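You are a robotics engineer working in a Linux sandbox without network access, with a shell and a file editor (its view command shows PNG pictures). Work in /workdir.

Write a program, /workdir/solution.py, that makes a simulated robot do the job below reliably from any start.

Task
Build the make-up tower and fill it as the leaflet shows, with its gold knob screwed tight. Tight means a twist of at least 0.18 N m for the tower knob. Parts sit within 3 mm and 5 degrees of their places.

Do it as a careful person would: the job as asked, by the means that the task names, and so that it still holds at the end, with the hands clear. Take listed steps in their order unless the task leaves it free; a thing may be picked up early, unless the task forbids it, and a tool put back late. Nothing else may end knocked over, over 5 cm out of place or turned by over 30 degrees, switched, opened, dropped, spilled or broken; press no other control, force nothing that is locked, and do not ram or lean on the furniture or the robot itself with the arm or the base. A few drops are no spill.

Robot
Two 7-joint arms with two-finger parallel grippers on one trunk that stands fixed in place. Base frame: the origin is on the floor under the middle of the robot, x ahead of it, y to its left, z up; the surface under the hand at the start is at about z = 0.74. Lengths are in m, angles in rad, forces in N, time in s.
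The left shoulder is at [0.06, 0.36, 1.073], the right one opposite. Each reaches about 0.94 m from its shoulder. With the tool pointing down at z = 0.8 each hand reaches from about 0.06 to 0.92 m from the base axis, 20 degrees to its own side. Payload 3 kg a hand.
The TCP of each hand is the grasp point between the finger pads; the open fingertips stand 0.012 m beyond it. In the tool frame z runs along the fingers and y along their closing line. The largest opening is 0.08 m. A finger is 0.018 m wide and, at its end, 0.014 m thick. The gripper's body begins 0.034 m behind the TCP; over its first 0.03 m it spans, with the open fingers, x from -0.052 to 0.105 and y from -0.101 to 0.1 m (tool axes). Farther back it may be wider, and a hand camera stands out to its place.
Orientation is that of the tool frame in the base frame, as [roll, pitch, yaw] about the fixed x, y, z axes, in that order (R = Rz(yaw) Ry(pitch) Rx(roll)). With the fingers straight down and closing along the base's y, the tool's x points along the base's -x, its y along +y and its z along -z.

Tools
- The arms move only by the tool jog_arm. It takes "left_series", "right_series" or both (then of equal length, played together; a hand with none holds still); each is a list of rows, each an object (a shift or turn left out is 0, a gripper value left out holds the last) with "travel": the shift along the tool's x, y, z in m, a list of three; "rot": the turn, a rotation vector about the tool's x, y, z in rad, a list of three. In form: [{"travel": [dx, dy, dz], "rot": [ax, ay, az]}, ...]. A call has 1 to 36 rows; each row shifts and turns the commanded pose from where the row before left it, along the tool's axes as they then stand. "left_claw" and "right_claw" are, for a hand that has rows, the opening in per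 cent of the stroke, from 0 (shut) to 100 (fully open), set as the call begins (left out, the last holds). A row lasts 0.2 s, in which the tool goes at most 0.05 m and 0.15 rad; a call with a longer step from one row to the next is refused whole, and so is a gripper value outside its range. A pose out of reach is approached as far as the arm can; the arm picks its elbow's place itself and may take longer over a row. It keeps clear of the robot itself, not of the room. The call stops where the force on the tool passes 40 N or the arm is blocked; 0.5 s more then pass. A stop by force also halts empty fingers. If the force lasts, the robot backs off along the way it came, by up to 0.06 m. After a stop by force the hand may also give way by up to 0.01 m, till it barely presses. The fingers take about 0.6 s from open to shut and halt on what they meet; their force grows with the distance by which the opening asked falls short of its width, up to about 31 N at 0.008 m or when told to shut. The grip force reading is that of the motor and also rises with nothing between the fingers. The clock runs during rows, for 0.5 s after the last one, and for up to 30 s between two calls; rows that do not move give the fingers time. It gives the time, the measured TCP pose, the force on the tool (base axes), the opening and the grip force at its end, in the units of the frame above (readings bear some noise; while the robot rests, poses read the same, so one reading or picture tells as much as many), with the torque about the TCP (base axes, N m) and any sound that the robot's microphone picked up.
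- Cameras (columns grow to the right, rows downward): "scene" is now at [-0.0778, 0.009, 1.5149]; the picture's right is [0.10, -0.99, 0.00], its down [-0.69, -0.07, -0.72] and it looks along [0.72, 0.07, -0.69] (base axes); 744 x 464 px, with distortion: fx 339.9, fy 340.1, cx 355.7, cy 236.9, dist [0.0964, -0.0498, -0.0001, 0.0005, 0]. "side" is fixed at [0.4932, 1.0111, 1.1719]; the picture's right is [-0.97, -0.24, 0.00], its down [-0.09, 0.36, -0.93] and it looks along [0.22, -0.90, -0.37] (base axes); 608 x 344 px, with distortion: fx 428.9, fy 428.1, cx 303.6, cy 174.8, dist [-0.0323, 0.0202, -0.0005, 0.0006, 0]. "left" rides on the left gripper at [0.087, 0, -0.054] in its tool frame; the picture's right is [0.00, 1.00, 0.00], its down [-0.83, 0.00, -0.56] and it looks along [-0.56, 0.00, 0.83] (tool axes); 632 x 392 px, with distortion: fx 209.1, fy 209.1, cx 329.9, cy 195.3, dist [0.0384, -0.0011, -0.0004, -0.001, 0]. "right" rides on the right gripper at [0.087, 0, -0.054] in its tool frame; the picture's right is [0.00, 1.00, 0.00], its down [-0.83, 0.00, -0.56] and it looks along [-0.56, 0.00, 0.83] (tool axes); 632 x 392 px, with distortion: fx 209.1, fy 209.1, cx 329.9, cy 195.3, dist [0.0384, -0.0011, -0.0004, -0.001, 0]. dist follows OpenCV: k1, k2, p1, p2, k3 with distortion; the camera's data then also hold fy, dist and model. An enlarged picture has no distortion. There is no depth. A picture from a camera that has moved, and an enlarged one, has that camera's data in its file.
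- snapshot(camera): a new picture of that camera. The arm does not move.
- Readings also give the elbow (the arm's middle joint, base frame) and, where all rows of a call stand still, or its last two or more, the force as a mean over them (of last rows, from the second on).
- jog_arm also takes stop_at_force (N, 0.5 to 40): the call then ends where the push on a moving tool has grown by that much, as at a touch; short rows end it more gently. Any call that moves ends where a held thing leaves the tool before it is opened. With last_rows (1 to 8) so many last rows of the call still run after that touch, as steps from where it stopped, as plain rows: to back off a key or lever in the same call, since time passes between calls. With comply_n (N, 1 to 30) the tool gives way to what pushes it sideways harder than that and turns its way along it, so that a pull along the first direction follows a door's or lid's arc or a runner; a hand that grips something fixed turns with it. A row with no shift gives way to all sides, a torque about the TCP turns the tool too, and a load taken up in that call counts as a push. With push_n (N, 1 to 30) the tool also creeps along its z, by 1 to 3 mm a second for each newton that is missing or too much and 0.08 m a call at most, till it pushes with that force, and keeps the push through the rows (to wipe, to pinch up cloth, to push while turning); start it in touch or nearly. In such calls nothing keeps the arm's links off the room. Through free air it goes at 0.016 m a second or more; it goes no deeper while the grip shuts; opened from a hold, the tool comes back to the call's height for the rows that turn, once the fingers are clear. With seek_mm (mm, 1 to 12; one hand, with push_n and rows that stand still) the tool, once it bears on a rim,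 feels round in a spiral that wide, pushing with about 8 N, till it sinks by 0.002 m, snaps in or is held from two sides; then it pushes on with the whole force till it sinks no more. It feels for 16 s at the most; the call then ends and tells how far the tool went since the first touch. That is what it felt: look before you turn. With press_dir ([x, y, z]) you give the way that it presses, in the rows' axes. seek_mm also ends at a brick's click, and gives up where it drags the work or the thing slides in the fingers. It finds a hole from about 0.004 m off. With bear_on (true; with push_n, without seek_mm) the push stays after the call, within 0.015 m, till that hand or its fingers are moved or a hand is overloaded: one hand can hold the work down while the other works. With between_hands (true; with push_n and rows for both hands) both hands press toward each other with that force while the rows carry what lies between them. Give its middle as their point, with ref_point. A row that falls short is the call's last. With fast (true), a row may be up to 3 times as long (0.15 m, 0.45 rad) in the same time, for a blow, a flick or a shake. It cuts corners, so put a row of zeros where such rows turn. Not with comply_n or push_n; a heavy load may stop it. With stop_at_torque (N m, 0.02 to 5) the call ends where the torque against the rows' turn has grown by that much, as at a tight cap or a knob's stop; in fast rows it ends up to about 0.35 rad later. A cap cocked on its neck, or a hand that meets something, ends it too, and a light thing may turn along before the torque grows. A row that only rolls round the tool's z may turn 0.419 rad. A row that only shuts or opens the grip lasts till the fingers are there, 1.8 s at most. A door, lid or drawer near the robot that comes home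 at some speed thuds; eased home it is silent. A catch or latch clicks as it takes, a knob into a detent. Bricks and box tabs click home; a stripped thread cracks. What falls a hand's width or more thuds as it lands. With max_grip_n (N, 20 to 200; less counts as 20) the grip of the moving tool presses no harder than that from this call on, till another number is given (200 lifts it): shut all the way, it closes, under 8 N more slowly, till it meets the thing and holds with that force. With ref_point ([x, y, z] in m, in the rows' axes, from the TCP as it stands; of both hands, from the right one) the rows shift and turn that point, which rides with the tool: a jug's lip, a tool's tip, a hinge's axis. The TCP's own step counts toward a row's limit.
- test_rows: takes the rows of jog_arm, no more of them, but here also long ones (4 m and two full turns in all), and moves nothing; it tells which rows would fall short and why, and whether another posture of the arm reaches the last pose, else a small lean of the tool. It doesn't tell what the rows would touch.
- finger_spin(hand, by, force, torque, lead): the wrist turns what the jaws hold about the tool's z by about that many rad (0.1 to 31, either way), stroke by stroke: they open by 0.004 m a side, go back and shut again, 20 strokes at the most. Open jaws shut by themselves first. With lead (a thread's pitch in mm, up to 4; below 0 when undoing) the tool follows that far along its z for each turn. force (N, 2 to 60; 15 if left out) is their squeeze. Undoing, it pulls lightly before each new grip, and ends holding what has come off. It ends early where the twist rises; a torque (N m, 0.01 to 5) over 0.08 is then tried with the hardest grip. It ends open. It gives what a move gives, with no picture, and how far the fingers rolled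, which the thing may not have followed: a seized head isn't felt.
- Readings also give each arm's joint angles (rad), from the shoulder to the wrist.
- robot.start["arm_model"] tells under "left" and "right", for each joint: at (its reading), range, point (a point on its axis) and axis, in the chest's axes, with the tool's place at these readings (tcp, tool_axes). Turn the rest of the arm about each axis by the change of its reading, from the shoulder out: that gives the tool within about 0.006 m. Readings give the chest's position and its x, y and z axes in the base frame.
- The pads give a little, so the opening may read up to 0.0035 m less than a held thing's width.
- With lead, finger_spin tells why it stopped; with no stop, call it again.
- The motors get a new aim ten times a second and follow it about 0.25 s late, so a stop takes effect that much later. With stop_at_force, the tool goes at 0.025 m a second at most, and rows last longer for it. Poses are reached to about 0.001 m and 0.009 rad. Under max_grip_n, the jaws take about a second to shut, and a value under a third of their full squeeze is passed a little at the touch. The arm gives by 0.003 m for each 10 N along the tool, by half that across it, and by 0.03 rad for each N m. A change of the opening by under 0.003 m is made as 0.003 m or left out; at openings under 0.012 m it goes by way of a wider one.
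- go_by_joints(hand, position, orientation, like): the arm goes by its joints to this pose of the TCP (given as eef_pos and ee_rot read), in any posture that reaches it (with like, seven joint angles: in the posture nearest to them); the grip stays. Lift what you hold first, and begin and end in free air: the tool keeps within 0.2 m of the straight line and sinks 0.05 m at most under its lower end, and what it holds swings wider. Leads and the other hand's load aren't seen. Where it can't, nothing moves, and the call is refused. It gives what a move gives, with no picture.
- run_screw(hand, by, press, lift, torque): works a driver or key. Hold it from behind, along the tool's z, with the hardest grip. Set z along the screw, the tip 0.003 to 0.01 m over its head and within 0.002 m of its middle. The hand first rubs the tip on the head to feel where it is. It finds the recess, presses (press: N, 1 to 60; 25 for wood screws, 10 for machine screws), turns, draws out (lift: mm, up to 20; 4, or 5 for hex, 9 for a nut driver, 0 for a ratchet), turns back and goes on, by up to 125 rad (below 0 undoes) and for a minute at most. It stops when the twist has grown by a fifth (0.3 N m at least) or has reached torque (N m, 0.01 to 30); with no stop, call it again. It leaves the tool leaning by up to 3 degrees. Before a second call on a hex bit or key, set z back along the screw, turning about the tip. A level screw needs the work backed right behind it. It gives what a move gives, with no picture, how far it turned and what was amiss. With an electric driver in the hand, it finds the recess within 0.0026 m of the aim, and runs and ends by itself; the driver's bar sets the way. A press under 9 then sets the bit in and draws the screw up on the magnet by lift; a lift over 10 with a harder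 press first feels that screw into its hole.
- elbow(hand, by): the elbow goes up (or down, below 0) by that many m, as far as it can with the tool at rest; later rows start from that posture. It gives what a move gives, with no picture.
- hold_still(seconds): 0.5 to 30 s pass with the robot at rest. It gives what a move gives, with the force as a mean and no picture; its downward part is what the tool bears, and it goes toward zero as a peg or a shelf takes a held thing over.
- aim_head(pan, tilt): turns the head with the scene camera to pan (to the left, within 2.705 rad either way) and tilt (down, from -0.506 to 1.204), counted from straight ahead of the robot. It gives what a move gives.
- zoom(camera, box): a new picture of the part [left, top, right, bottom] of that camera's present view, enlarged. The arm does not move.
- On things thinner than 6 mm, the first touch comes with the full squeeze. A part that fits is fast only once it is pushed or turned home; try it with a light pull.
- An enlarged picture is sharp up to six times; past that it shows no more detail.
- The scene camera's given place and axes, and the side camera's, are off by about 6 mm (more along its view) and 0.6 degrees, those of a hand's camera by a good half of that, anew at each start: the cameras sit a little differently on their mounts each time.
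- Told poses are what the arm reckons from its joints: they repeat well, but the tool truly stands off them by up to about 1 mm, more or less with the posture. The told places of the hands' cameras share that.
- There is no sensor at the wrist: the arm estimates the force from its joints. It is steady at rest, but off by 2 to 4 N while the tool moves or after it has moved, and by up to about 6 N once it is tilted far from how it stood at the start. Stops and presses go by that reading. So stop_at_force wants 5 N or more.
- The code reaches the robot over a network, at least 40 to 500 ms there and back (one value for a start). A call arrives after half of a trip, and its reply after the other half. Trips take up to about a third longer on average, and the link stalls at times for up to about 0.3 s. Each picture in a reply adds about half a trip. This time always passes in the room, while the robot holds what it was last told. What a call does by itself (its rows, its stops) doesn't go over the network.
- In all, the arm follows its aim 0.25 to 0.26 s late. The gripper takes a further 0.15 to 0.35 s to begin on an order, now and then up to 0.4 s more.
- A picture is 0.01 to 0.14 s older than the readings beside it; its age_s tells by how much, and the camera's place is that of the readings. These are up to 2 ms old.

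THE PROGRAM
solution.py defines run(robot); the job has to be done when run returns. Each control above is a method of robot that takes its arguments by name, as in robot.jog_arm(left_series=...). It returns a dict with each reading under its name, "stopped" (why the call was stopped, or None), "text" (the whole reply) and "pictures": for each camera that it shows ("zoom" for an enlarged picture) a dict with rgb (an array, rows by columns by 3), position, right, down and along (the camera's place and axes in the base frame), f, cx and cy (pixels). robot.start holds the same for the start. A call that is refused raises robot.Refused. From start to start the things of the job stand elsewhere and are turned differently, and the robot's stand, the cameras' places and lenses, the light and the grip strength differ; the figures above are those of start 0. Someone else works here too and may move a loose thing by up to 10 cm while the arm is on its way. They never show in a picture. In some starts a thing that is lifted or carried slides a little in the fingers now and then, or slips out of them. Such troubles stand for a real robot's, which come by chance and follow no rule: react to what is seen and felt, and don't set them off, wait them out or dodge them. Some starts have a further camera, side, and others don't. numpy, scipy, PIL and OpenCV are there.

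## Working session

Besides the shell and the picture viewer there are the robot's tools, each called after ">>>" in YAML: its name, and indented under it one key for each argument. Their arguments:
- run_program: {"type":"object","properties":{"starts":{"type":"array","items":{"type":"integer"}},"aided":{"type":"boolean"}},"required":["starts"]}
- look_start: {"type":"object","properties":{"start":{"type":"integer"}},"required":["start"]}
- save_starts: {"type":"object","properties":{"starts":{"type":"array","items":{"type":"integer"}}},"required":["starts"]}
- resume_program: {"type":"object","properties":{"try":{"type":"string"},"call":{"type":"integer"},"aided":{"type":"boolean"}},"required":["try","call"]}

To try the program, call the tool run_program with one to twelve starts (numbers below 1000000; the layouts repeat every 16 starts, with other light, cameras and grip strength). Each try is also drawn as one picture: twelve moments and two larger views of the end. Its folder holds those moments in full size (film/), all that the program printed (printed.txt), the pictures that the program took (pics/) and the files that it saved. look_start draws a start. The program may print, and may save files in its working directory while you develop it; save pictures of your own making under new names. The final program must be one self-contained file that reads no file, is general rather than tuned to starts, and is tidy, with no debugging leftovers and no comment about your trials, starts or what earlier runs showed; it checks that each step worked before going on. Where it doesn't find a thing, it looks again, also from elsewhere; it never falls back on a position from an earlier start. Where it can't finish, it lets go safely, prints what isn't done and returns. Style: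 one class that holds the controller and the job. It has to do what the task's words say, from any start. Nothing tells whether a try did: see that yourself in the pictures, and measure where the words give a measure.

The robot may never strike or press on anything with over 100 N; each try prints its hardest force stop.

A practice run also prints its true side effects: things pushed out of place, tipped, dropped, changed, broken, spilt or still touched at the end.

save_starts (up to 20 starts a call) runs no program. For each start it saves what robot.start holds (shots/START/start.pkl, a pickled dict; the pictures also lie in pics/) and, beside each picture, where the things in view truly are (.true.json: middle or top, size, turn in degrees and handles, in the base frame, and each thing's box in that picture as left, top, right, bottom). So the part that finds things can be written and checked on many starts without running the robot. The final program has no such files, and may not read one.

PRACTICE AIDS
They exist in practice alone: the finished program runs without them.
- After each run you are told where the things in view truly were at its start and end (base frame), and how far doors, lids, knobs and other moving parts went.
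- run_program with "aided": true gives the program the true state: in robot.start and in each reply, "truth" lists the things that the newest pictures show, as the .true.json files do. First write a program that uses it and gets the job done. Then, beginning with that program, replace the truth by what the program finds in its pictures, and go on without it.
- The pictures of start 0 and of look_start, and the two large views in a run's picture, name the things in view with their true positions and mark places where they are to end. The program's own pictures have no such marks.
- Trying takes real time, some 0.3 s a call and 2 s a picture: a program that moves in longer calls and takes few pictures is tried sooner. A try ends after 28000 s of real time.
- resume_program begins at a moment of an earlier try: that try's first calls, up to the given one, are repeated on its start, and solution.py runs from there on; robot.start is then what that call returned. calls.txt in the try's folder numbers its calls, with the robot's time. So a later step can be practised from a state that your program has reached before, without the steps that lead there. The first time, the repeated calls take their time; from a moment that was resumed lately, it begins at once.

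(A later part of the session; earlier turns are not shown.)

```bash
cd /workdir; ls; ls src dev runs | head -100; cat src/a_shapes.py
```

```text
dev
mont.py
pics
runs
shots
solution.py
src
start0
dev:
base_fit.pkl
data.py
e1.py
e2.py
e3.py
e4.py
eng.py
explib.py
g0.py
g1.py
g2.py
g3.py
g4.py
lib.py
mounts.pkl
t1.py
t2.py
t3.py
t3b.py
t4.py
t5.py
t6.py
vm.py

runs:
002_start0
003_start0
004_start0
005_start0
006_start15
007_start16
007_start17
007_start18
007_start19
008_start20
008_start21
008_start22
008_start23
008_start24
008_start25
008_start26
008_start27
008_start28
008_start29
008_start30
008_start31
009_start29

src:
a_shapes.py
b_vision.py
c_room.py
"""Builds the make-up tower of the leaflet and fills it.

Every part has a model made of drums and slabs. The hand cameras find the parts by matching the
models' colours and then fit their edges; the same models tell where a hand has room. Lengths are
in mm throughout and are turned into metres only at the robot's controls.
"""
from types import SimpleNamespace as Record

import cv2
import numpy as np
from scipy.spatial.transform import Rotation

QUARTER = np.pi / 2
TURN = 2 * np.pi
UP = np.array([0.0, 0.0, 1.0])
TABLE_Z = 740.0


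# ------------------------------------------------------------------ poses (4 x 4 matrices)

def pose_of(position=(0, 0, 0), rotation=None):
    pose = np.eye(4)
    pose[:3, 3] = position
    if rotation is not None:
        pose[:3, :3] = rotation
    return pose


def rotation_of(vector):
    return cv2.Rodrigues(np.asarray(vector, float))[0]


def vector_of(rotation):
    return Rotation.from_matrix(rotation).as_rotvec()


def about_z(angle):
    return rotation_of([0, 0, angle])


def shifted(pose, by):
    return pose_of(pose[:3, 3] + by, pose[:3, :3])


def inverse(pose):
    return pose_of(-pose[:3, 3] @ pose[:3, :3], pose[:3, :3].T)


def apply(pose, points):
    return points @ pose[:3, :3].T + pose[:3, 3]


def heading(pose):
    """The turn of a pose about the vertical, read from its y axis."""
    return np.arctan2(-pose[0, 1], pose[1, 1])


def lean(pose):
    """How far a part's own z axis is from the vertical."""
    return np.arccos(np.clip(pose[2, 2], -1, 1))


def wrap(angle, period=TURN):
    return (angle + period / 2) % period - period / 2


def polar(radius, angle):
    return np.stack([radius * np.cos(angle), radius * np.sin(angle)], -1)


def cell_centres(low, high, step):
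    count = max(1, int(round((high - low) / step)))
    return low + (high - low) * (np.arange(count) + 0.5) / count


def lattice(*axes):
    return np.stack(np.meshgrid(*axes, indexing='ij'), -1).reshape(-1, len(axes))


# ------------------------------------------------------------------ models of the parts

# Each paint's range in brightness, redness and yellowness, as logarithms relative to the table.
PAINTS = {
    'table': ((-0.60, 0.30), (-0.03, 0.03), (-0.03, 0.03)),
    'white': ((-0.60, 0.80), (0.11, 0.22), (-0.12, -0.03)),
    'copper': ((-0.65, 0.35), (0.25, 0.52), (0.05, 0.27)),
    'mint': ((-0.80, 0.10), (-0.16, -0.05), (-0.03, 0.04)),
    'brown': ((-1.00, -0.20), (0.30, 0.70), (0.06, 0.32)),
    'black': ((-2.50, -0.85), (0.00, 0.25), (-0.20, 0.10)),
    'gold': ((-0.90, 0.40), (0.15, 0.45), (0.30, 1.20)),
    'pink': ((-0.70, 0.45), (0.33, 0.68), (-0.20, -0.08)),
    'wood': ((-0.80, 0.30), (0.22, 0.38), (0.10, 0.30)),
}
PAINT_INDEX = {name: i for i, name in enumerate(PAINTS)}


def drum(radius, z0, z1, paint, at=(0, 0), hole=0.0, taper=None, outline=False):
    """An upright cylinder, tube or cone; with outline its two contour lines count as edges."""
    return Record(round=True, radius=radius, top_radius=radius if taper is None else taper, z0=z0, z1=z1,
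                  at=np.array(at, float), hole=hole, paint=paint, outline=outline)


def slab(xs, ys, zs, paint, turn=0.0):
    low, high = np.array([xs, ys, zs], float).T
    return Record(round=False, low=low, high=high, axes=about_z(turn), paint=paint, outline=False)


def circle(radius, z, at=(0, 0), sign=0):
    """Edge samples as rows of point, tangent and sign (1: brighter inside, -1: darker inside)."""
    count = int(np.clip(radius * 1.5, 28, 72))
    angles = cell_centres(0, TURN, TURN / count)
    one = np.ones((count, 1))
    return np.hstack([polar(radius, angles) + at, z * one, polar(1, angles + QUARTER), 0 * one, sign * one])


def line(start, end, turn=0.0, sign=0, count=5):
    start, end = about_z(turn) @ start, about_z(turn) @ end
    points = start + (end - start) * np.linspace(0.15, 0.85, count)[:, None]
    tangent = (end - start) / np.linalg.norm(end - start)
    return np.hstack([points, np.tile([*tangent, sign], (count, 1))])


def rectangle(x0, x1, half, z, turn=0.0, sign=0, counts=(5, 5)):
    corners = [(x0, -half, z), (x1, -half, z), (x1, half, z), (x0, half, z)]
    return np.vstack([line(corners[i], corners[(i + 1) % 4], turn, sign, counts[i % 2]) for i in range(4)])


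def peg_edges(z0, z1):
    uprights = [line((7.75, 7.75, z0), (7.75, 7.75, z1), k * QUARTER) for k in range(4)]
    return [rectangle(-8, 8, 8, z0), rectangle(-8, 8, 8, z1), *uprights]


def rounded_corner(side, y):
    a = np.linspace(0.2, 1.37, 5)
    return np.c_[side * (23.2 + 11.8 * np.cos(a)), 0 * a + y, 33.6 + 11.8 * np.sin(a),
                 -side * np.sin(a), 0 * a, np.cos(a), 0 * a]


def surface(solid, step):
    """Samples of a solid's outside as rows of point, normal and area."""
    faces = []
    if solid.round:
        around = cell_centres(0, TURN, min(step / solid.radius, TURN / 12))
        angle, z = lattice(around, cell_centres(solid.z0, solid.z1, step)).T
        slope = (solid.top_radius - solid.radius) / (solid.z1 - solid.z0)
        radius, slant = solid.radius + slope * (z - solid.z0), np.hypot(1, slope)
        area = TURN * radius * slant * (solid.z1 - solid.z0) / len(z)
        faces.append(np.c_[polar(radius, angle) + solid.at, z, polar(1 / slant, angle), 0 * z - slope / slant, area])
        for outer, level, facing in ((solid.top_radius, solid.z1, 1), (solid.radius, solid.z0, -1)):
            radii = cell_centres(solid.hole, outer, step)
            for radius in radii:
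                angle = cell_centres(0, TURN, min(step / radius, TURN / 6))
                area = TURN * radius * (outer - solid.hole) / len(radii) / len(angle)
                faces.append(np.c_[polar(radius, angle) + solid.at, np.tile([level, 0, 0, facing, area], (len(angle), 1))])
        return np.vstack(faces)
    size = solid.high - solid.low
    for axis in range(3):
        for level, facing in ((solid.low[axis], -1), (solid.high[axis], 1)):
            points = lattice(*[[level] if k == axis else cell_centres(solid.low[k], solid.high[k], step) for k in range(3)])
            rest = [*(facing * solid.axes[:, axis]), size.prod() / size[axis] / len(points)]
            faces.append(np.c_[points @ solid.axes.T, np.tile(rest, (len(points), 1))])
    return np.vstack(faces)


def corners(solid):
    """Points whose convex hull is the solid."""
    if not solid.round:
        return lattice(*zip(solid.low, solid.high)) @ solid.axes.T
    angles = cell_centres(0, TURN, TURN / 24)
    return np.vstack([np.c_[polar(radius, angles) + solid.at, np.full(24, z)]
                      for radius, z in ((solid.radius, solid.z0), (solid.top_radius, solid.z1))])


def blocked(solids, points, eye, skin=0.15):
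    """Which of the points the solids hide from the eye; all are in the solids' own frame."""
    rays = eye - points
    rays[np.abs(rays) < 1e-9] = 1e-9
    hidden = np.zeros(len(points), bool)
    for solid in solids:
        if solid.round:
            ends = (np.array([[solid.z0 + skin], [solid.z1 - skin]]) - points[:, 2]) / rays[:, 2]
            first, last = np.maximum(ends.min(0), 0), np.minimum(ends.max(0), 1)
            slope = (solid.top_radius - solid.radius) / (solid.z1 - solid.z0)
            wall, widening = solid.radius - skin + slope * (points[:, 2] - solid.z0), slope * rays[:, 2]
            offset = points[:, :2] - solid.at
            a, b, c = (rays[:, :2] ** 2).sum(1), (offset * rays[:, :2]).sum(1), (offset ** 2).sum(1)
            nearest = np.clip((wall * widening - b) / (a - widening ** 2 + 1e-12), first, last)
            along = np.array([first, last, nearest])
            squared = (a * along + 2 * b) * along + c
            hit = (last > first) & (squared < (wall + widening * along) ** 2).any(0)
            hidden |= hit & (squared.max(0) > (solid.hole + skin) ** 2) if solid.hole else hit
        else:
            bounds = np.array([[solid.low + skin], [solid.high - skin]])
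            ends = (bounds - points @ solid.axes) / (rays @ solid.axes + 1e-12)
            hidden |= np.maximum(ends.min(0).max(1), 0) < np.minimum(ends.max(0).min(1), 1)
    return hidden


def model(solids, edges, period=0.0, step=5.0):
    """A part's model. period is the turn after which it looks the same again (0: any turn)."""
    skin = [np.c_[rows, np.full(len(rows), PAINT_INDEX[solid.paint])]
            for solid in solids for rows in [surface(solid, step)]]
    hull = np.vstack([corners(solid) for solid in solids])
    return Record(solids=solids, edges=np.vstack(edges), skin=np.vstack(skin), hull=hull, period=period,
                  paints=sorted({PAINT_INDEX[solid.paint] for solid in solids}),
                  radius=np.linalg.norm(hull[:, :2], axis=1).max(), height=hull[:, 2].max(),
                  centre=UP * np.average(np.vstack(skin)[:, 2], weights=np.vstack(skin)[:, 6]))


AXES = [k * QUARTER for k in range(4)]
RINGS = [polar(66.0, angle + QUARTER / 2) for angle in AXES]
CUPS = [polar(34.6, angle) for angle in AXES]
RACK_PLACES = [-52.5, -17.5, 17.5, 52.5]

MODELS = {
    'base': model(
        [drum(109.8, 0, 12, 'white'), drum(109.8, 11, 26, 'copper', hole=104), slab((-8, 8), (-8, 8), (12, 32.3), 'white'),
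         *[drum(24.7, 12, 18.3, 'white', at, hole=21.6) for at in RINGS],
         *[slab((27.3, 104), (-5.6, 5.6), (12, 21.3), 'white', turn) for turn in AXES]],
        [circle(109.8, 26), circle(104, 12, sign=1), rectangle(-8, 8, 8, 32.3, sign=1),
         *[circle(radius, 18.3, at, sign) for at in RINGS for radius, sign in ((24.7, 1), (21.6, -1))],
         *[rectangle(27.3, 105, 5.6, 21.3, turn, 1, (12, 2)) for turn in AXES],
         *[rectangle(30.25, 101.6, 2.4, 21.3, turn, -1, (12, 1)) for turn in AXES]],
        QUARTER, 18),
    'pot': model(
        [drum(21, 0, 28, 'mint', outline=True), drum(21.5, 28, 38.5, 'copper', outline=True),
         drum(21.5, 38.5, 40, 'copper', taper=20)],
        [circle(21, 1.5), circle(21.5, 28), circle(21.5, 38.5), circle(20, 40)], step=7),
    'divider': model(
        [slab((-35, 35), (-1.95, 1.95), (0, 35), 'pink'), slab((-27, 27), (-1.95, 1.95), (35, 45.4), 'pink')],
        [rows for y in (-1.95, 1.95) for rows in (
            line((-30, y, 45.4), (30, y, 45.4), count=12), line((-40, y, 0), (40, y, 0), count=12),
            line((-35, y, -4), (-35, y, 39), count=9), line((35, y, -4), (35, y, 39), count=9),
            rounded_corner(-1, y), rounded_corner(1, y))],
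        np.pi, 8),
    'rack': model(
        [slab((-45, 45), (-70, 70), (0, 8), 'wood'),
         *[slab((-39.5, 39.5), (y - 5.8, y + 5.8), (8, 17.5), 'wood') for y in RACK_PLACES]],
        [rectangle(-44.7, 44.7, 69.7, 7.5, counts=(12, 18))], np.pi, 14),
    'column': model(
        [drum(16, 0, 70, 'copper', outline=True), slab((-7.9, 7.9), (-7.9, 7.9), (70, 86.5), 'white')],
        [circle(16, 0.3), circle(16, 70), *peg_edges(70, 86.5)], QUARTER, 7),
    'large tier': model(
        [drum(87.9, 0, 6, 'white'), drum(87.7, 5, 15.3, 'copper', hole=83.4), drum(16, 6, 62, 'copper', outline=True),
         slab((-7.9, 7.9), (-7.9, 7.9), (62, 89.5), 'white'), drum(4, 89.5, 102.5, 'white', outline=True),
         *[drum(16.7, 6, 15.2, 'white', at, hole=14.7) for at in RINGS]],
        [circle(87.7, 15.3), circle(83.4, 6, sign=1), circle(87.9, 0.2), circle(16, 6), circle(16, 62), *peg_edges(62, 89.5),
         *[circle(radius, z, at, sign) for at in RINGS for radius, z, sign in ((16.7, 15.2, 1), (14, 14.2, -1))]],
        QUARTER, 14),
    'bottle': model(
        [drum(13.5, 0, 11, 'brown', outline=True), drum(13.5, 11, 28, 'white', outline=True), drum(13.5, 28, 32, 'brown'),
         drum(13.5, 32, 38, 'brown', taper=8), drum(8, 38, 52, 'white', outline=True), drum(8, 52, 54, 'white', taper=6)],
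        [circle(13.5, 1), circle(13.5, 11), circle(13.5, 28), circle(13.5, 32), circle(8, 38), circle(8, 52), circle(6, 54)]),
    'small tier': model(
        [drum(49, 0, 5, 'white'), drum(15, 5, 30, 'copper', outline=True),
         *[drum(13, 5, 15.6, 'copper', at, hole=10.5) for at in CUPS]],
        [circle(49, 5, sign=1), circle(15, 5), circle(15, 30), rectangle(-8.35, 8.35, 8.35, 30, sign=-1),
         *[circle(radius, z, at) for at in CUPS for radius, z in ((13, 15.6), (13, 5), (10.5, 5), (10.5, 14.9))]],
        QUARTER, 8),
    'knob': model(
        [drum(15, 0, 17, 'gold', outline=True), drum(15, 17, 21.5, 'gold', taper=11.2)],
        [circle(15, 0.3), circle(11.2, 21.5)]),
    'lipstick': model(
        [drum(9.8, 0, 25, 'black', outline=True), drum(10, 25, 28.7, 'gold'), drum(10, 28.7, 66, 'black', outline=True),
         drum(10, 66, 68, 'black', taper=8)],
        [circle(9.8, 0.5), circle(10, 25), circle(10, 28.7), circle(10, 66), circle(8, 68)]),
}


def hand_solids(gap):
    """What of a hand its own camera sees, in the tool frame."""
    half = gap / 2
    fingers = [slab((-width, width), sorted((side * (half + inner), side * (half + outer))), zs, 'black')
               for side in (-1, 1) for width, inner, outer, zs in ((9.5, -0.3, 15, (-9, 10.5)), (11.5, 1, 28, (-40, -5)))]
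    return [*fingers, slab((-34, 34), (-104, 104), (-100, -33), 'white')]
```

```bash
cd /workdir; cat src/b_vision.py
```

```text
# ------------------------------------------------------------------ pictures

def make_view(picture, hand):
    """A picture of a hand's camera, with the tool's pose and opening at that moment."""
    return Record(hand=hand, tool=hand.tool, gap=hand.gap, paints=None,
                  image=cv2.GaussianBlur(picture['rgb'].astype(np.float32), (0, 0), 0.8),
                  focal=picture['f'], centre=np.array([picture['cx'], picture['cy']]) - 0.5)


def camera_of(view):
    return view.tool @ view.hand.mount


def project(view, points):
    """Pixels and depths of points; those behind the camera land far outside the picture."""
    seen = apply(inverse(camera_of(view)), points)
    depth = np.maximum(seen[..., 2], 1e-3)
    return seen[..., :2] / depth[..., None] * view.focal + view.centre, depth


def inside(view, pixels, border=0):
    rows, columns = view.image.shape[:2]
    return ((pixels >= border) & (pixels <= [columns - 1 - border, rows - 1 - border])).all(-1)


def lookup(view, table, pixels, layers=Ellipsis):
    """The entries of a per-pixel table at the pixels, which are kept within the picture."""
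    rows, columns = view.image.shape[:2]
    index = np.clip(pixels + 0.5, 0, [columns - 1, rows - 1]).astype(int)
    return table[index[..., 1], index[..., 0], layers]


def paints_of(view):
    """For each pixel and paint: 1 where the colour is that paint's, down to -1 where it is not."""
    if view.paints is None:
        red, green, blue = np.moveaxis(np.log((view.image + 6) / (view.hand.table_colour + 6)), -1, 0)
        features = (red + green + blue) / 3, red - green, green - blue
        layers = []
        for ranges in PAINTS.values():
            miss = sum((np.clip(value, *span) - value) ** 2 / scale ** 2
                       for value, span, scale in zip(features, ranges, (0.2, 0.05, 0.05)))
            layers.append(2 * np.exp(-miss) - 1)
        view.paints = np.stack(layers, -1).astype(np.float32)
    return view.paints


def silhouette(view, bodies, grow=0.0):
    """A mask of the pixels that the bodies (solids with a pose) cover, grown by so many mm."""
    mask = np.zeros(view.image.shape[:2], np.uint8)
    for solids, pose in bodies:
        for solid in solids:
            pixels, depth = project(view, apply(pose, corners(solid)))
            if depth.min() > 5:
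                hull = cv2.convexHull(np.round(pixels).astype(np.int32))
                cv2.fillConvexPoly(mask, hull, 1)
                cv2.polylines(mask, [hull], True, 1, 1 + int(2 * grow * view.focal / depth.mean()))
    return mask.astype(bool)


def own_hand(view):
    return hand_solids(view.gap), view.tool


def body_of(thing):
    return thing.model.solids, thing.pose


def unhidden(view, points, bodies):
    """Which points none of the bodies hides from the view."""
    seen, eye = np.ones(len(points), bool), camera_of(view)[:3, 3]
    for solids, pose in bodies:
        back = inverse(pose)
        seen[seen] = ~blocked(solids, apply(back, points[seen]), apply(back, eye))
    return seen


def visible(view, points, bodies):
    """Which points lie in the picture and are hidden neither by the bodies nor by the hand."""
    seen = inside(view, project(view, points)[0], 4)
    seen[seen] = unhidden(view, points[seen], [own_hand(view), *bodies])
    return seen


def in_front(view, shape, pose, others):
    """The bodies of those other things that may hide some of a part from this view."""
    eye = camera_of(view)[:3, 3]

    def cone(model_, pose_):
        ray = apply(pose_, UP * model_.height / 2) - eye
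        distance = np.linalg.norm(ray)
        return ray / distance, np.arcsin(min(1, np.hypot(model_.radius, model_.height / 2) / distance))

    ray, spread = cone(shape, pose)
    cones = [cone(other.model, other.pose) for other in others]
    return [body_of(other) for other, (other_ray, other_spread) in zip(others, cones)
            if np.arccos(np.clip(ray @ other_ray, -1, 1)) < spread + other_spread]


# ------------------------------------------------------------------ fitting a model's edges

def edge_samples(view, shape, pose, others):
    """The points, tangents and signs of a part's edges that the view shows."""
    eye = apply(inverse(pose), camera_of(view)[:3, 3])
    rows = [shape.edges]
    for solid in shape.solids:
        if solid.outline:
            toward = eye[:2] - solid.at
            spread = np.arccos(min(1, solid.radius / max(np.hypot(*toward), 1e-6)))
            for side in (-spread, spread):
                x, y = solid.at + polar(solid.radius, np.arctan2(toward[1], toward[0]) + side)
                rows.append(line((x, y, solid.z0), (x, y, solid.z1), count=3 + int((solid.z1 - solid.z0) / 5)))
    rows = np.vstack(rows)
    points = apply(pose, rows[:, :3])
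    seen = visible(view, points, [(shape.solids, pose), *in_front(view, shape, pose, others)])
    return points[seen], rows[seen, 3:6] @ pose[:3, :3].T, rows[seen, 6]


def edges_in_picture(view, points, tangents):
    """The pixels of edge samples, their normals in the picture and the pixels to a millimetre there."""
    pixels, depth = project(view, points)
    along = project(view, points + 0.1 * tangents)[0] - pixels
    normals = along[:, ::-1] * [1, -1] / (np.linalg.norm(along, axis=1, keepdims=True) + 1e-9)
    return pixels, normals, view.focal / np.median(depth)


def edge_slopes(view, pixels, normals, signs, reach):
    """The picture's slope along each sample's normal, in half pixels out to reach on both sides."""
    steps = np.arange(-round(reach) - 1.5, round(reach) + 1.51, 0.5)
    across = normals[:, None] * steps[None, :, None]
    profile = 0
    for aside in (-1.5, 0, 1.5):
        at = ((pixels + aside * normals[:, ::-1] * [-1, 1])[:, None] + across).astype(np.float32)
        profile = profile + cv2.remap(view.image, at, None, cv2.INTER_CUBIC, borderMode=cv2.BORDER_REPLICATE) / 3
    change = profile[:, 2:] - profile[:, :-2]
    return steps[1:-1], np.linalg.norm(change, axis=2) * (change.sum(2) * signs[:, None] >= 0)


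def common_shift(view, pixels, normals, signs, reach):
    """The shift in the picture, up to reach pixels, that lays most of the samples onto edges."""
    steps, slope = edge_slopes(view, pixels, normals, signs, reach)
    spacing = max(1.0, reach / 12)
    merit = cv2.blur(np.sqrt(np.minimum(slope, 40)).astype(np.float32), (1 + 2 * int(spacing), 1))
    axis = np.arange(-int(reach / spacing), int(reach / spacing) + 1) * spacing
    shifts = lattice(axis, axis)
    shifts = shifts[np.linalg.norm(shifts, axis=1) <= reach]
    index = np.round(2 * (shifts @ normals.T - steps[0])).astype(int)
    return shifts[merit[np.arange(len(pixels)), index].sum(1).argmax()]


def nearest_edges(view, pixels, normals, signs, reach):
    """For each sample, the offset along its normal to the likeliest edge, and that edge's contrast."""
    steps, slope = edge_slopes(view, pixels, normals, signs, reach)
    before, middle, after, steps = slope[:, :-2], slope[:, 1:-1], slope[:, 2:], steps[1:-1]
    peaks = (middle >= after) & (middle > before) & (middle > 3)
    merit = peaks * np.sqrt(middle) * np.exp(-0.5 * (steps / (0.6 * reach)) ** 2)
    best = np.arange(len(pixels)), merit.argmax(1)
    bend = np.minimum(before[best] - 2 * middle[best] + after[best], -1e-6)
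    return steps[best[1]] + 0.25 * np.clip((before[best] - after[best]) / bend, -1, 1), middle[best] * peaks[best]


def edge_equations(view, points, tangents, signs, reach):
    """Matches edge samples within reach (mm). Gives how each match's offset (pixels) changes with a
    shift of its point, the offsets, their weights and whether each sample lies on an edge."""
    pixels, normals, scale = edges_in_picture(view, points, tangents)
    shift = common_shift(view, pixels, normals, signs, min(reach * scale, 90)) if reach > 2 else np.zeros(2)
    play = np.clip(min(reach, 2) * scale, 2, 20)
    own, contrast = nearest_edges(view, pixels + shift, normals, signs, play)
    offsets = own + normals @ shift
    in_camera = np.c_[normals * view.focal, -((pixels - view.centre) * normals).sum(1)] / project(view, points)[1][:, None]
    weights = 4 * np.minimum(contrast / 15, 1) / (1 + (own / (0.3 * play)) ** 2)
    on_edge = (contrast > 0) & (np.abs(offsets) < max(1.0, 0.35 * scale))
    return in_camera @ camera_of(view)[:3, :3].T, offsets, weights, on_edge


def twist_rows(gradients, points, pose):
    """How the offsets change with a shift and a turn of the points, in the axes of the pose."""
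    return np.hstack([gradients @ pose[:3, :3], np.cross(points - pose[:3, 3], gradients) @ pose[:3, :3]])


def twisted(pose, twist):
    return pose @ pose_of(twist[:3], rotation_of(twist[3:]))


def fit_edges(shape, pose, views, others, freedom, reaches=(3, 2, 1.2, 0.7, 0.5), frame=None):
    """Moves a model onto the edges in the views. freedom is the expected spread of the shift and the
    turn in the axes of frame (the base's, at the part). Gives the pose, the share of the visible
    edge samples that lie on edges, and their number."""
    frame = pose_of(pose[:3, 3]) if frame is None else frame
    relative, twist = inverse(frame) @ pose, np.zeros(6)
    stiffness = 1 / (np.array(freedom, float) + 1e-6) ** 2
    on_edge = []
    for reach in reaches:
        matrix, vector, on_edge = np.diag(stiffness), -stiffness * twist, []
        for view in views:
            points, tangents, signs = edge_samples(view, shape, pose, others)
            if len(points) > 3:
                gradients, offsets, weights, hits = edge_equations(view, points, tangents, signs, reach)
                rows = twist_rows(gradients, points, twisted(frame, twist))
                matrix, vector = matrix + rows.T @ (rows * weights[:, None]), vector + rows.T @ (weights * offsets)
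                on_edge += list(hits)
        twist = twist + np.linalg.solve(matrix, vector)
        pose = twisted(frame, twist) @ relative
    return Record(pose=pose, support=np.mean(on_edge) if on_edge else 0.0, count=len(on_edge))


def finger_edges(view):
    """The outline of the two dark pads, but for their gripping sides."""
    rows = []
    for side in (-1, 1):
        inner, outer = side * (view.gap / 2 + 1), side * (view.gap / 2 + 9.5)
        rows += [line((8.8, inner, 9.4), (8.8, outer - side, 9.4), sign=side, count=8),
                 line((8.8, outer, 9.4), (8.8, outer, -5.7), sign=side, count=12),
                 line((-8.8, outer - 2 * side, -5.55), (-8.8, inner, -5.55), sign=side, count=6)]
    rows = np.vstack(rows)
    return apply(view.tool, rows[:, :3]), rows[:, 3:6] @ view.tool[:3, :3].T, rows[:, 6]


def fit_mount(hand, finger_views, views, shape, pose, others, reaches):
    """Finds how a hand's camera sits on its mount, from the pads and from one part seen from several
    sides; the arm's own small error is left free for each side. Sets hand.mount and gives the
    part's pose and the least share of edge samples that lie on edges in a view."""
    spread = [5, 5, 5, 0.008, 0.008, 0.008, 10, 10, 2, 0.001, 0.001, 0.1] + [0.25] * 3 * len(views)
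    stiffness, state = 1 / np.array(spread) ** 2, np.zeros(len(spread))
    error = inverse(hand.told_mount) @ hand.mount
    state[:6] = *error[:3, 3], *vector_of(error[:3, :3])
    for reach in reaches:
        matrix, vector, support = np.diag(stiffness), -stiffness * state, []
        for i, view in enumerate([*views, *finger_views]):
            own = slice(12 + 3 * i, 15 + 3 * i)
            part = shifted(twisted(pose, state[6:12]), state[own]) if i < len(views) else None
            points, tangents, signs = finger_edges(view) if part is None else edge_samples(view, shape, part, others)
            if len(points) < 4:
                continue
            gradients, offsets, weights, hits = edge_equations(view, points, tangents, signs, reach)
            rows = np.zeros((len(points), len(state)))
            rows[:, :6] = -twist_rows(gradients, points, camera_of(view))
            if part is not None:
                rows[:, 6:12], rows[:, own] = twist_rows(gradients, points, part), gradients
            matrix, vector = matrix + rows.T @ (rows * weights[:, None]), vector + rows.T @ (weights * offsets)
            support.append(hits.mean())
        state = state + np.linalg.solve(matrix, vector)
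        hand.mount = twisted(hand.told_mount, state[:6])
    return Record(pose=twisted(pose, state[6:12]), support=min(support))


def rough_mount(hand, finger_views):
    """Shifts hand.mount so that it lays the pads' outlines best onto the views."""
    samples = [finger_edges(view) for view in finger_views]

    def merit(shift):
        hand.mount, total = hand.told_mount @ pose_of(shift), 0
        for view, (points, tangents, signs) in zip(finger_views, samples):
            pixels, normals, scale = edges_in_picture(view, points, tangents)
            total += np.sqrt(edge_slopes(view, pixels, normals, signs, scale)[1].max(1)).sum()
        return total

    sideways, along = np.arange(-10, 10.1, 2), np.arange(-18, 18.1, 3)
    hand.mount = hand.told_mount @ pose_of(max(lattice(sideways, sideways, along), key=merit))


# ------------------------------------------------------------------ finding parts by their colours

def table_colour(views):
    """The colour that most of the work area has in these views."""
    spots = lattice(np.arange(560, 950, 10.0), np.arange(-500, 500, 10.0), [TABLE_Z])
    colours = np.vstack([lookup(view, view.image, project(view, spots[visible(view, spots, [])])[0]) for view in views])
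    tints = np.diff(np.log(colours + 6), axis=1)
    common = np.median(tints, axis=0)
    for width in (0.08, 0.05, 0.03):
        alike = np.linalg.norm(tints - common, axis=1) < width
        common = tints[alike].mean(0)
    return colours[alike].mean(0)


def skin_samples(view, shape, pose, others=()):
    """The visible points of a part's surface, their paints and the area that each shows to the view."""
    points, normals = apply(pose, shape.skin[:, :3]), shape.skin[:, 3:6] @ pose[:3, :3].T
    rays = camera_of(view)[:3, 3] - points
    areas = shape.skin[:, 6] * (normals * rays).sum(1) / np.linalg.norm(rays, axis=1)
    seen = areas > 0.2 * shape.skin[:, 6]
    bodies = [(shape.solids, pose), *in_front(view, shape, pose, others)]
    seen[seen] = unhidden(view, (points + 0.3 * normals)[seen], bodies)
    return points[seen], shape.skin[seen, 7].astype(int), areas[seen]


def explained(view, things):
    """The pixels that the hand covers or that show one of the things in its own colours."""
    mask = silhouette(view, [own_hand(view)], 1)
    for thing in things:
        covered = silhouette(view, [body_of(thing)], 1.5)
        colours = paints_of(view)[covered]
        foreign = np.delete(colours, [PAINT_INDEX['table'], *thing.model.paints], axis=1).max(1)
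        mask[covered] |= foreign < np.maximum(0.3, colours[:, thing.model.paints].max(1) + 0.3)
    return mask


def colour_scores(shape, pose, shifts, views, masks):
    """How well a part's colours, and those of the table round it, match at each shift of the pose.
    Masked pixels tell nothing either way."""
    middle = shifts.mean(0)
    pose, shifts = shifted(pose, middle), shifts - middle
    outward = np.c_[polar(1, cell_centres(0, TURN, TURN / 20)), np.zeros(20)]
    hull = apply(pose, shape.hull)
    halo = hull[(hull @ outward.T).argmax(0)] + 7 * outward
    halo[:, 2] = TABLE_Z
    total, evidence = np.zeros(len(shifts)), np.full(len(shifts), 0.3)
    for view, mask in zip(views, masks):
        points, paints, areas = skin_samples(view, shape, pose)
        if not len(points):
            continue
        weights = areas / np.sqrt(np.bincount(paints, areas)[paints])
        weights /= weights.sum()
        ring = halo[unhidden(view, halo, [(shape.solids, pose)]) & (hull[:, 2].min() < TABLE_Z + 3)]
        points, paints = np.vstack([points, ring]), np.r_[paints, np.full(len(ring), PAINT_INDEX['table'])]
        weights = np.r_[weights, np.full(len(ring), 0.02)]
        pixels = project(view, points + shifts[:, None])[0]
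        telling = weights / weights.sum() * (inside(view, pixels) & ~lookup(view, mask, pixels))
        total += (telling * lookup(view, paints_of(view), pixels, paints)).sum(1)
        evidence += telling.sum(1)
    return total / evidence


def likely_places(shape, stances, area, views, masks):
    """Poses where a part may be, the likeliest first. stances are its poses at the origin."""
    step = 8.0 if shape.radius > 60 else 4.0
    spots = lattice(*[np.arange(low, high, step) for low, high in area], [0.0])
    found = []
    for stance in stances:
        votes, centre = np.zeros(len(spots)), apply(stance, shape.centre)
        for view, mask in zip(views, masks):
            pixels = project(view, spots + centre)[0]
            votes += lookup(view, paints_of(view), pixels)[:, shape.paints].max(1) * (inside(view, pixels) & ~lookup(view, mask, pixels))
        seeds = spots[votes > 0.3]
        blocks = np.unique(seeds // 100, axis=0, return_inverse=True)[1].ravel()
        for block in np.unique(blocks):
            shifts = seeds[blocks == block]
            scores = colour_scores(shape, stance, shifts, views, masks)
            found += [(score, shifted(stance, shift)) for score, shift in zip(scores, shifts) if score > 0.1]
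    best = []
    for score, pose in sorted(found, key=lambda entry: -entry[0]):
        if len(best) < 12 and all(np.linalg.norm(apply(pose, shape.centre) - apply(other, shape.centre)) > 16 for _, other in best):
            best.append((score, pose))
    return best


ON_TABLE = (6, 6, 0.2, 0.001, 0.001, 0.15)


def fit_any_turn(shape, pose, views, others):
    """Fits a part whose turn about the vertical is not known yet."""
    keyed = shape.period == QUARTER and lean(pose) < 0.1
    turns = cell_centres(0, QUARTER, min(0.3, 12 / shape.radius)) if keyed else [0]
    fits = [fit_edges(shape, pose @ pose_of(rotation=about_z(turn)), views, others, ON_TABLE, (8, 2, 1.2)) for turn in turns]
    return fit_edges(shape, max(fits, key=lambda fit: fit.support).pose, views, others, ON_TABLE)


def colour_score(shape, pose, views, masks):
    return colour_scores(shape, pose, np.zeros((1, 3)), views, masks)[0]


# ------------------------------------------------------------------ the table as a map

MAP_AREA = ((450, 1150), (-800, 850))
MAP_STEP = 5.0
MAP_SHAPE = tuple(int((high - low) / MAP_STEP) for low, high in MAP_AREA)
MAP_CELLS = lattice(*[cell_centres(low, high, MAP_STEP) for low, high in MAP_AREA], [TABLE_Z])


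def strange_cells(view, things):
    """For each cell of the map: whether the view shows bare table there, and whether it shows
    something that is none of the things."""
    pixels = project(view, MAP_CELLS)[0]
    telling = inside(view, pixels, 2) & ~lookup(view, explained(view, things), pixels)
    bare = lookup(view, paints_of(view), pixels, PAINT_INDEX['table']) > -0.5
    return (telling & bare).reshape(MAP_SHAPE), (telling & ~bare).reshape(MAP_SHAPE)


def opened(cells, size):
    return cv2.morphologyEx(cells.astype(np.uint8), cv2.MORPH_OPEN, np.ones((size, size), np.uint8)).astype(bool)


def map_table(views, things):
    """Gives the cells that are table, and those of them on which something foreign stands."""
    bare, strange = np.any([strange_cells(view, things) for view in views], axis=0)
    _, labels, stats, _ = cv2.connectedComponentsWithStats(opened(bare, 3).astype(np.uint8))
    largest = labels == 1 + stats[1:, cv2.CC_STAT_AREA].argmax()
    top = np.zeros(MAP_SHAPE, np.uint8)
    cv2.fillConvexPoly(top, cv2.convexHull(cv2.findNonZero(largest.astype(np.uint8))), 1)
    return top.astype(bool), opened(top.astype(bool) & strange & ~bare, 4)
```

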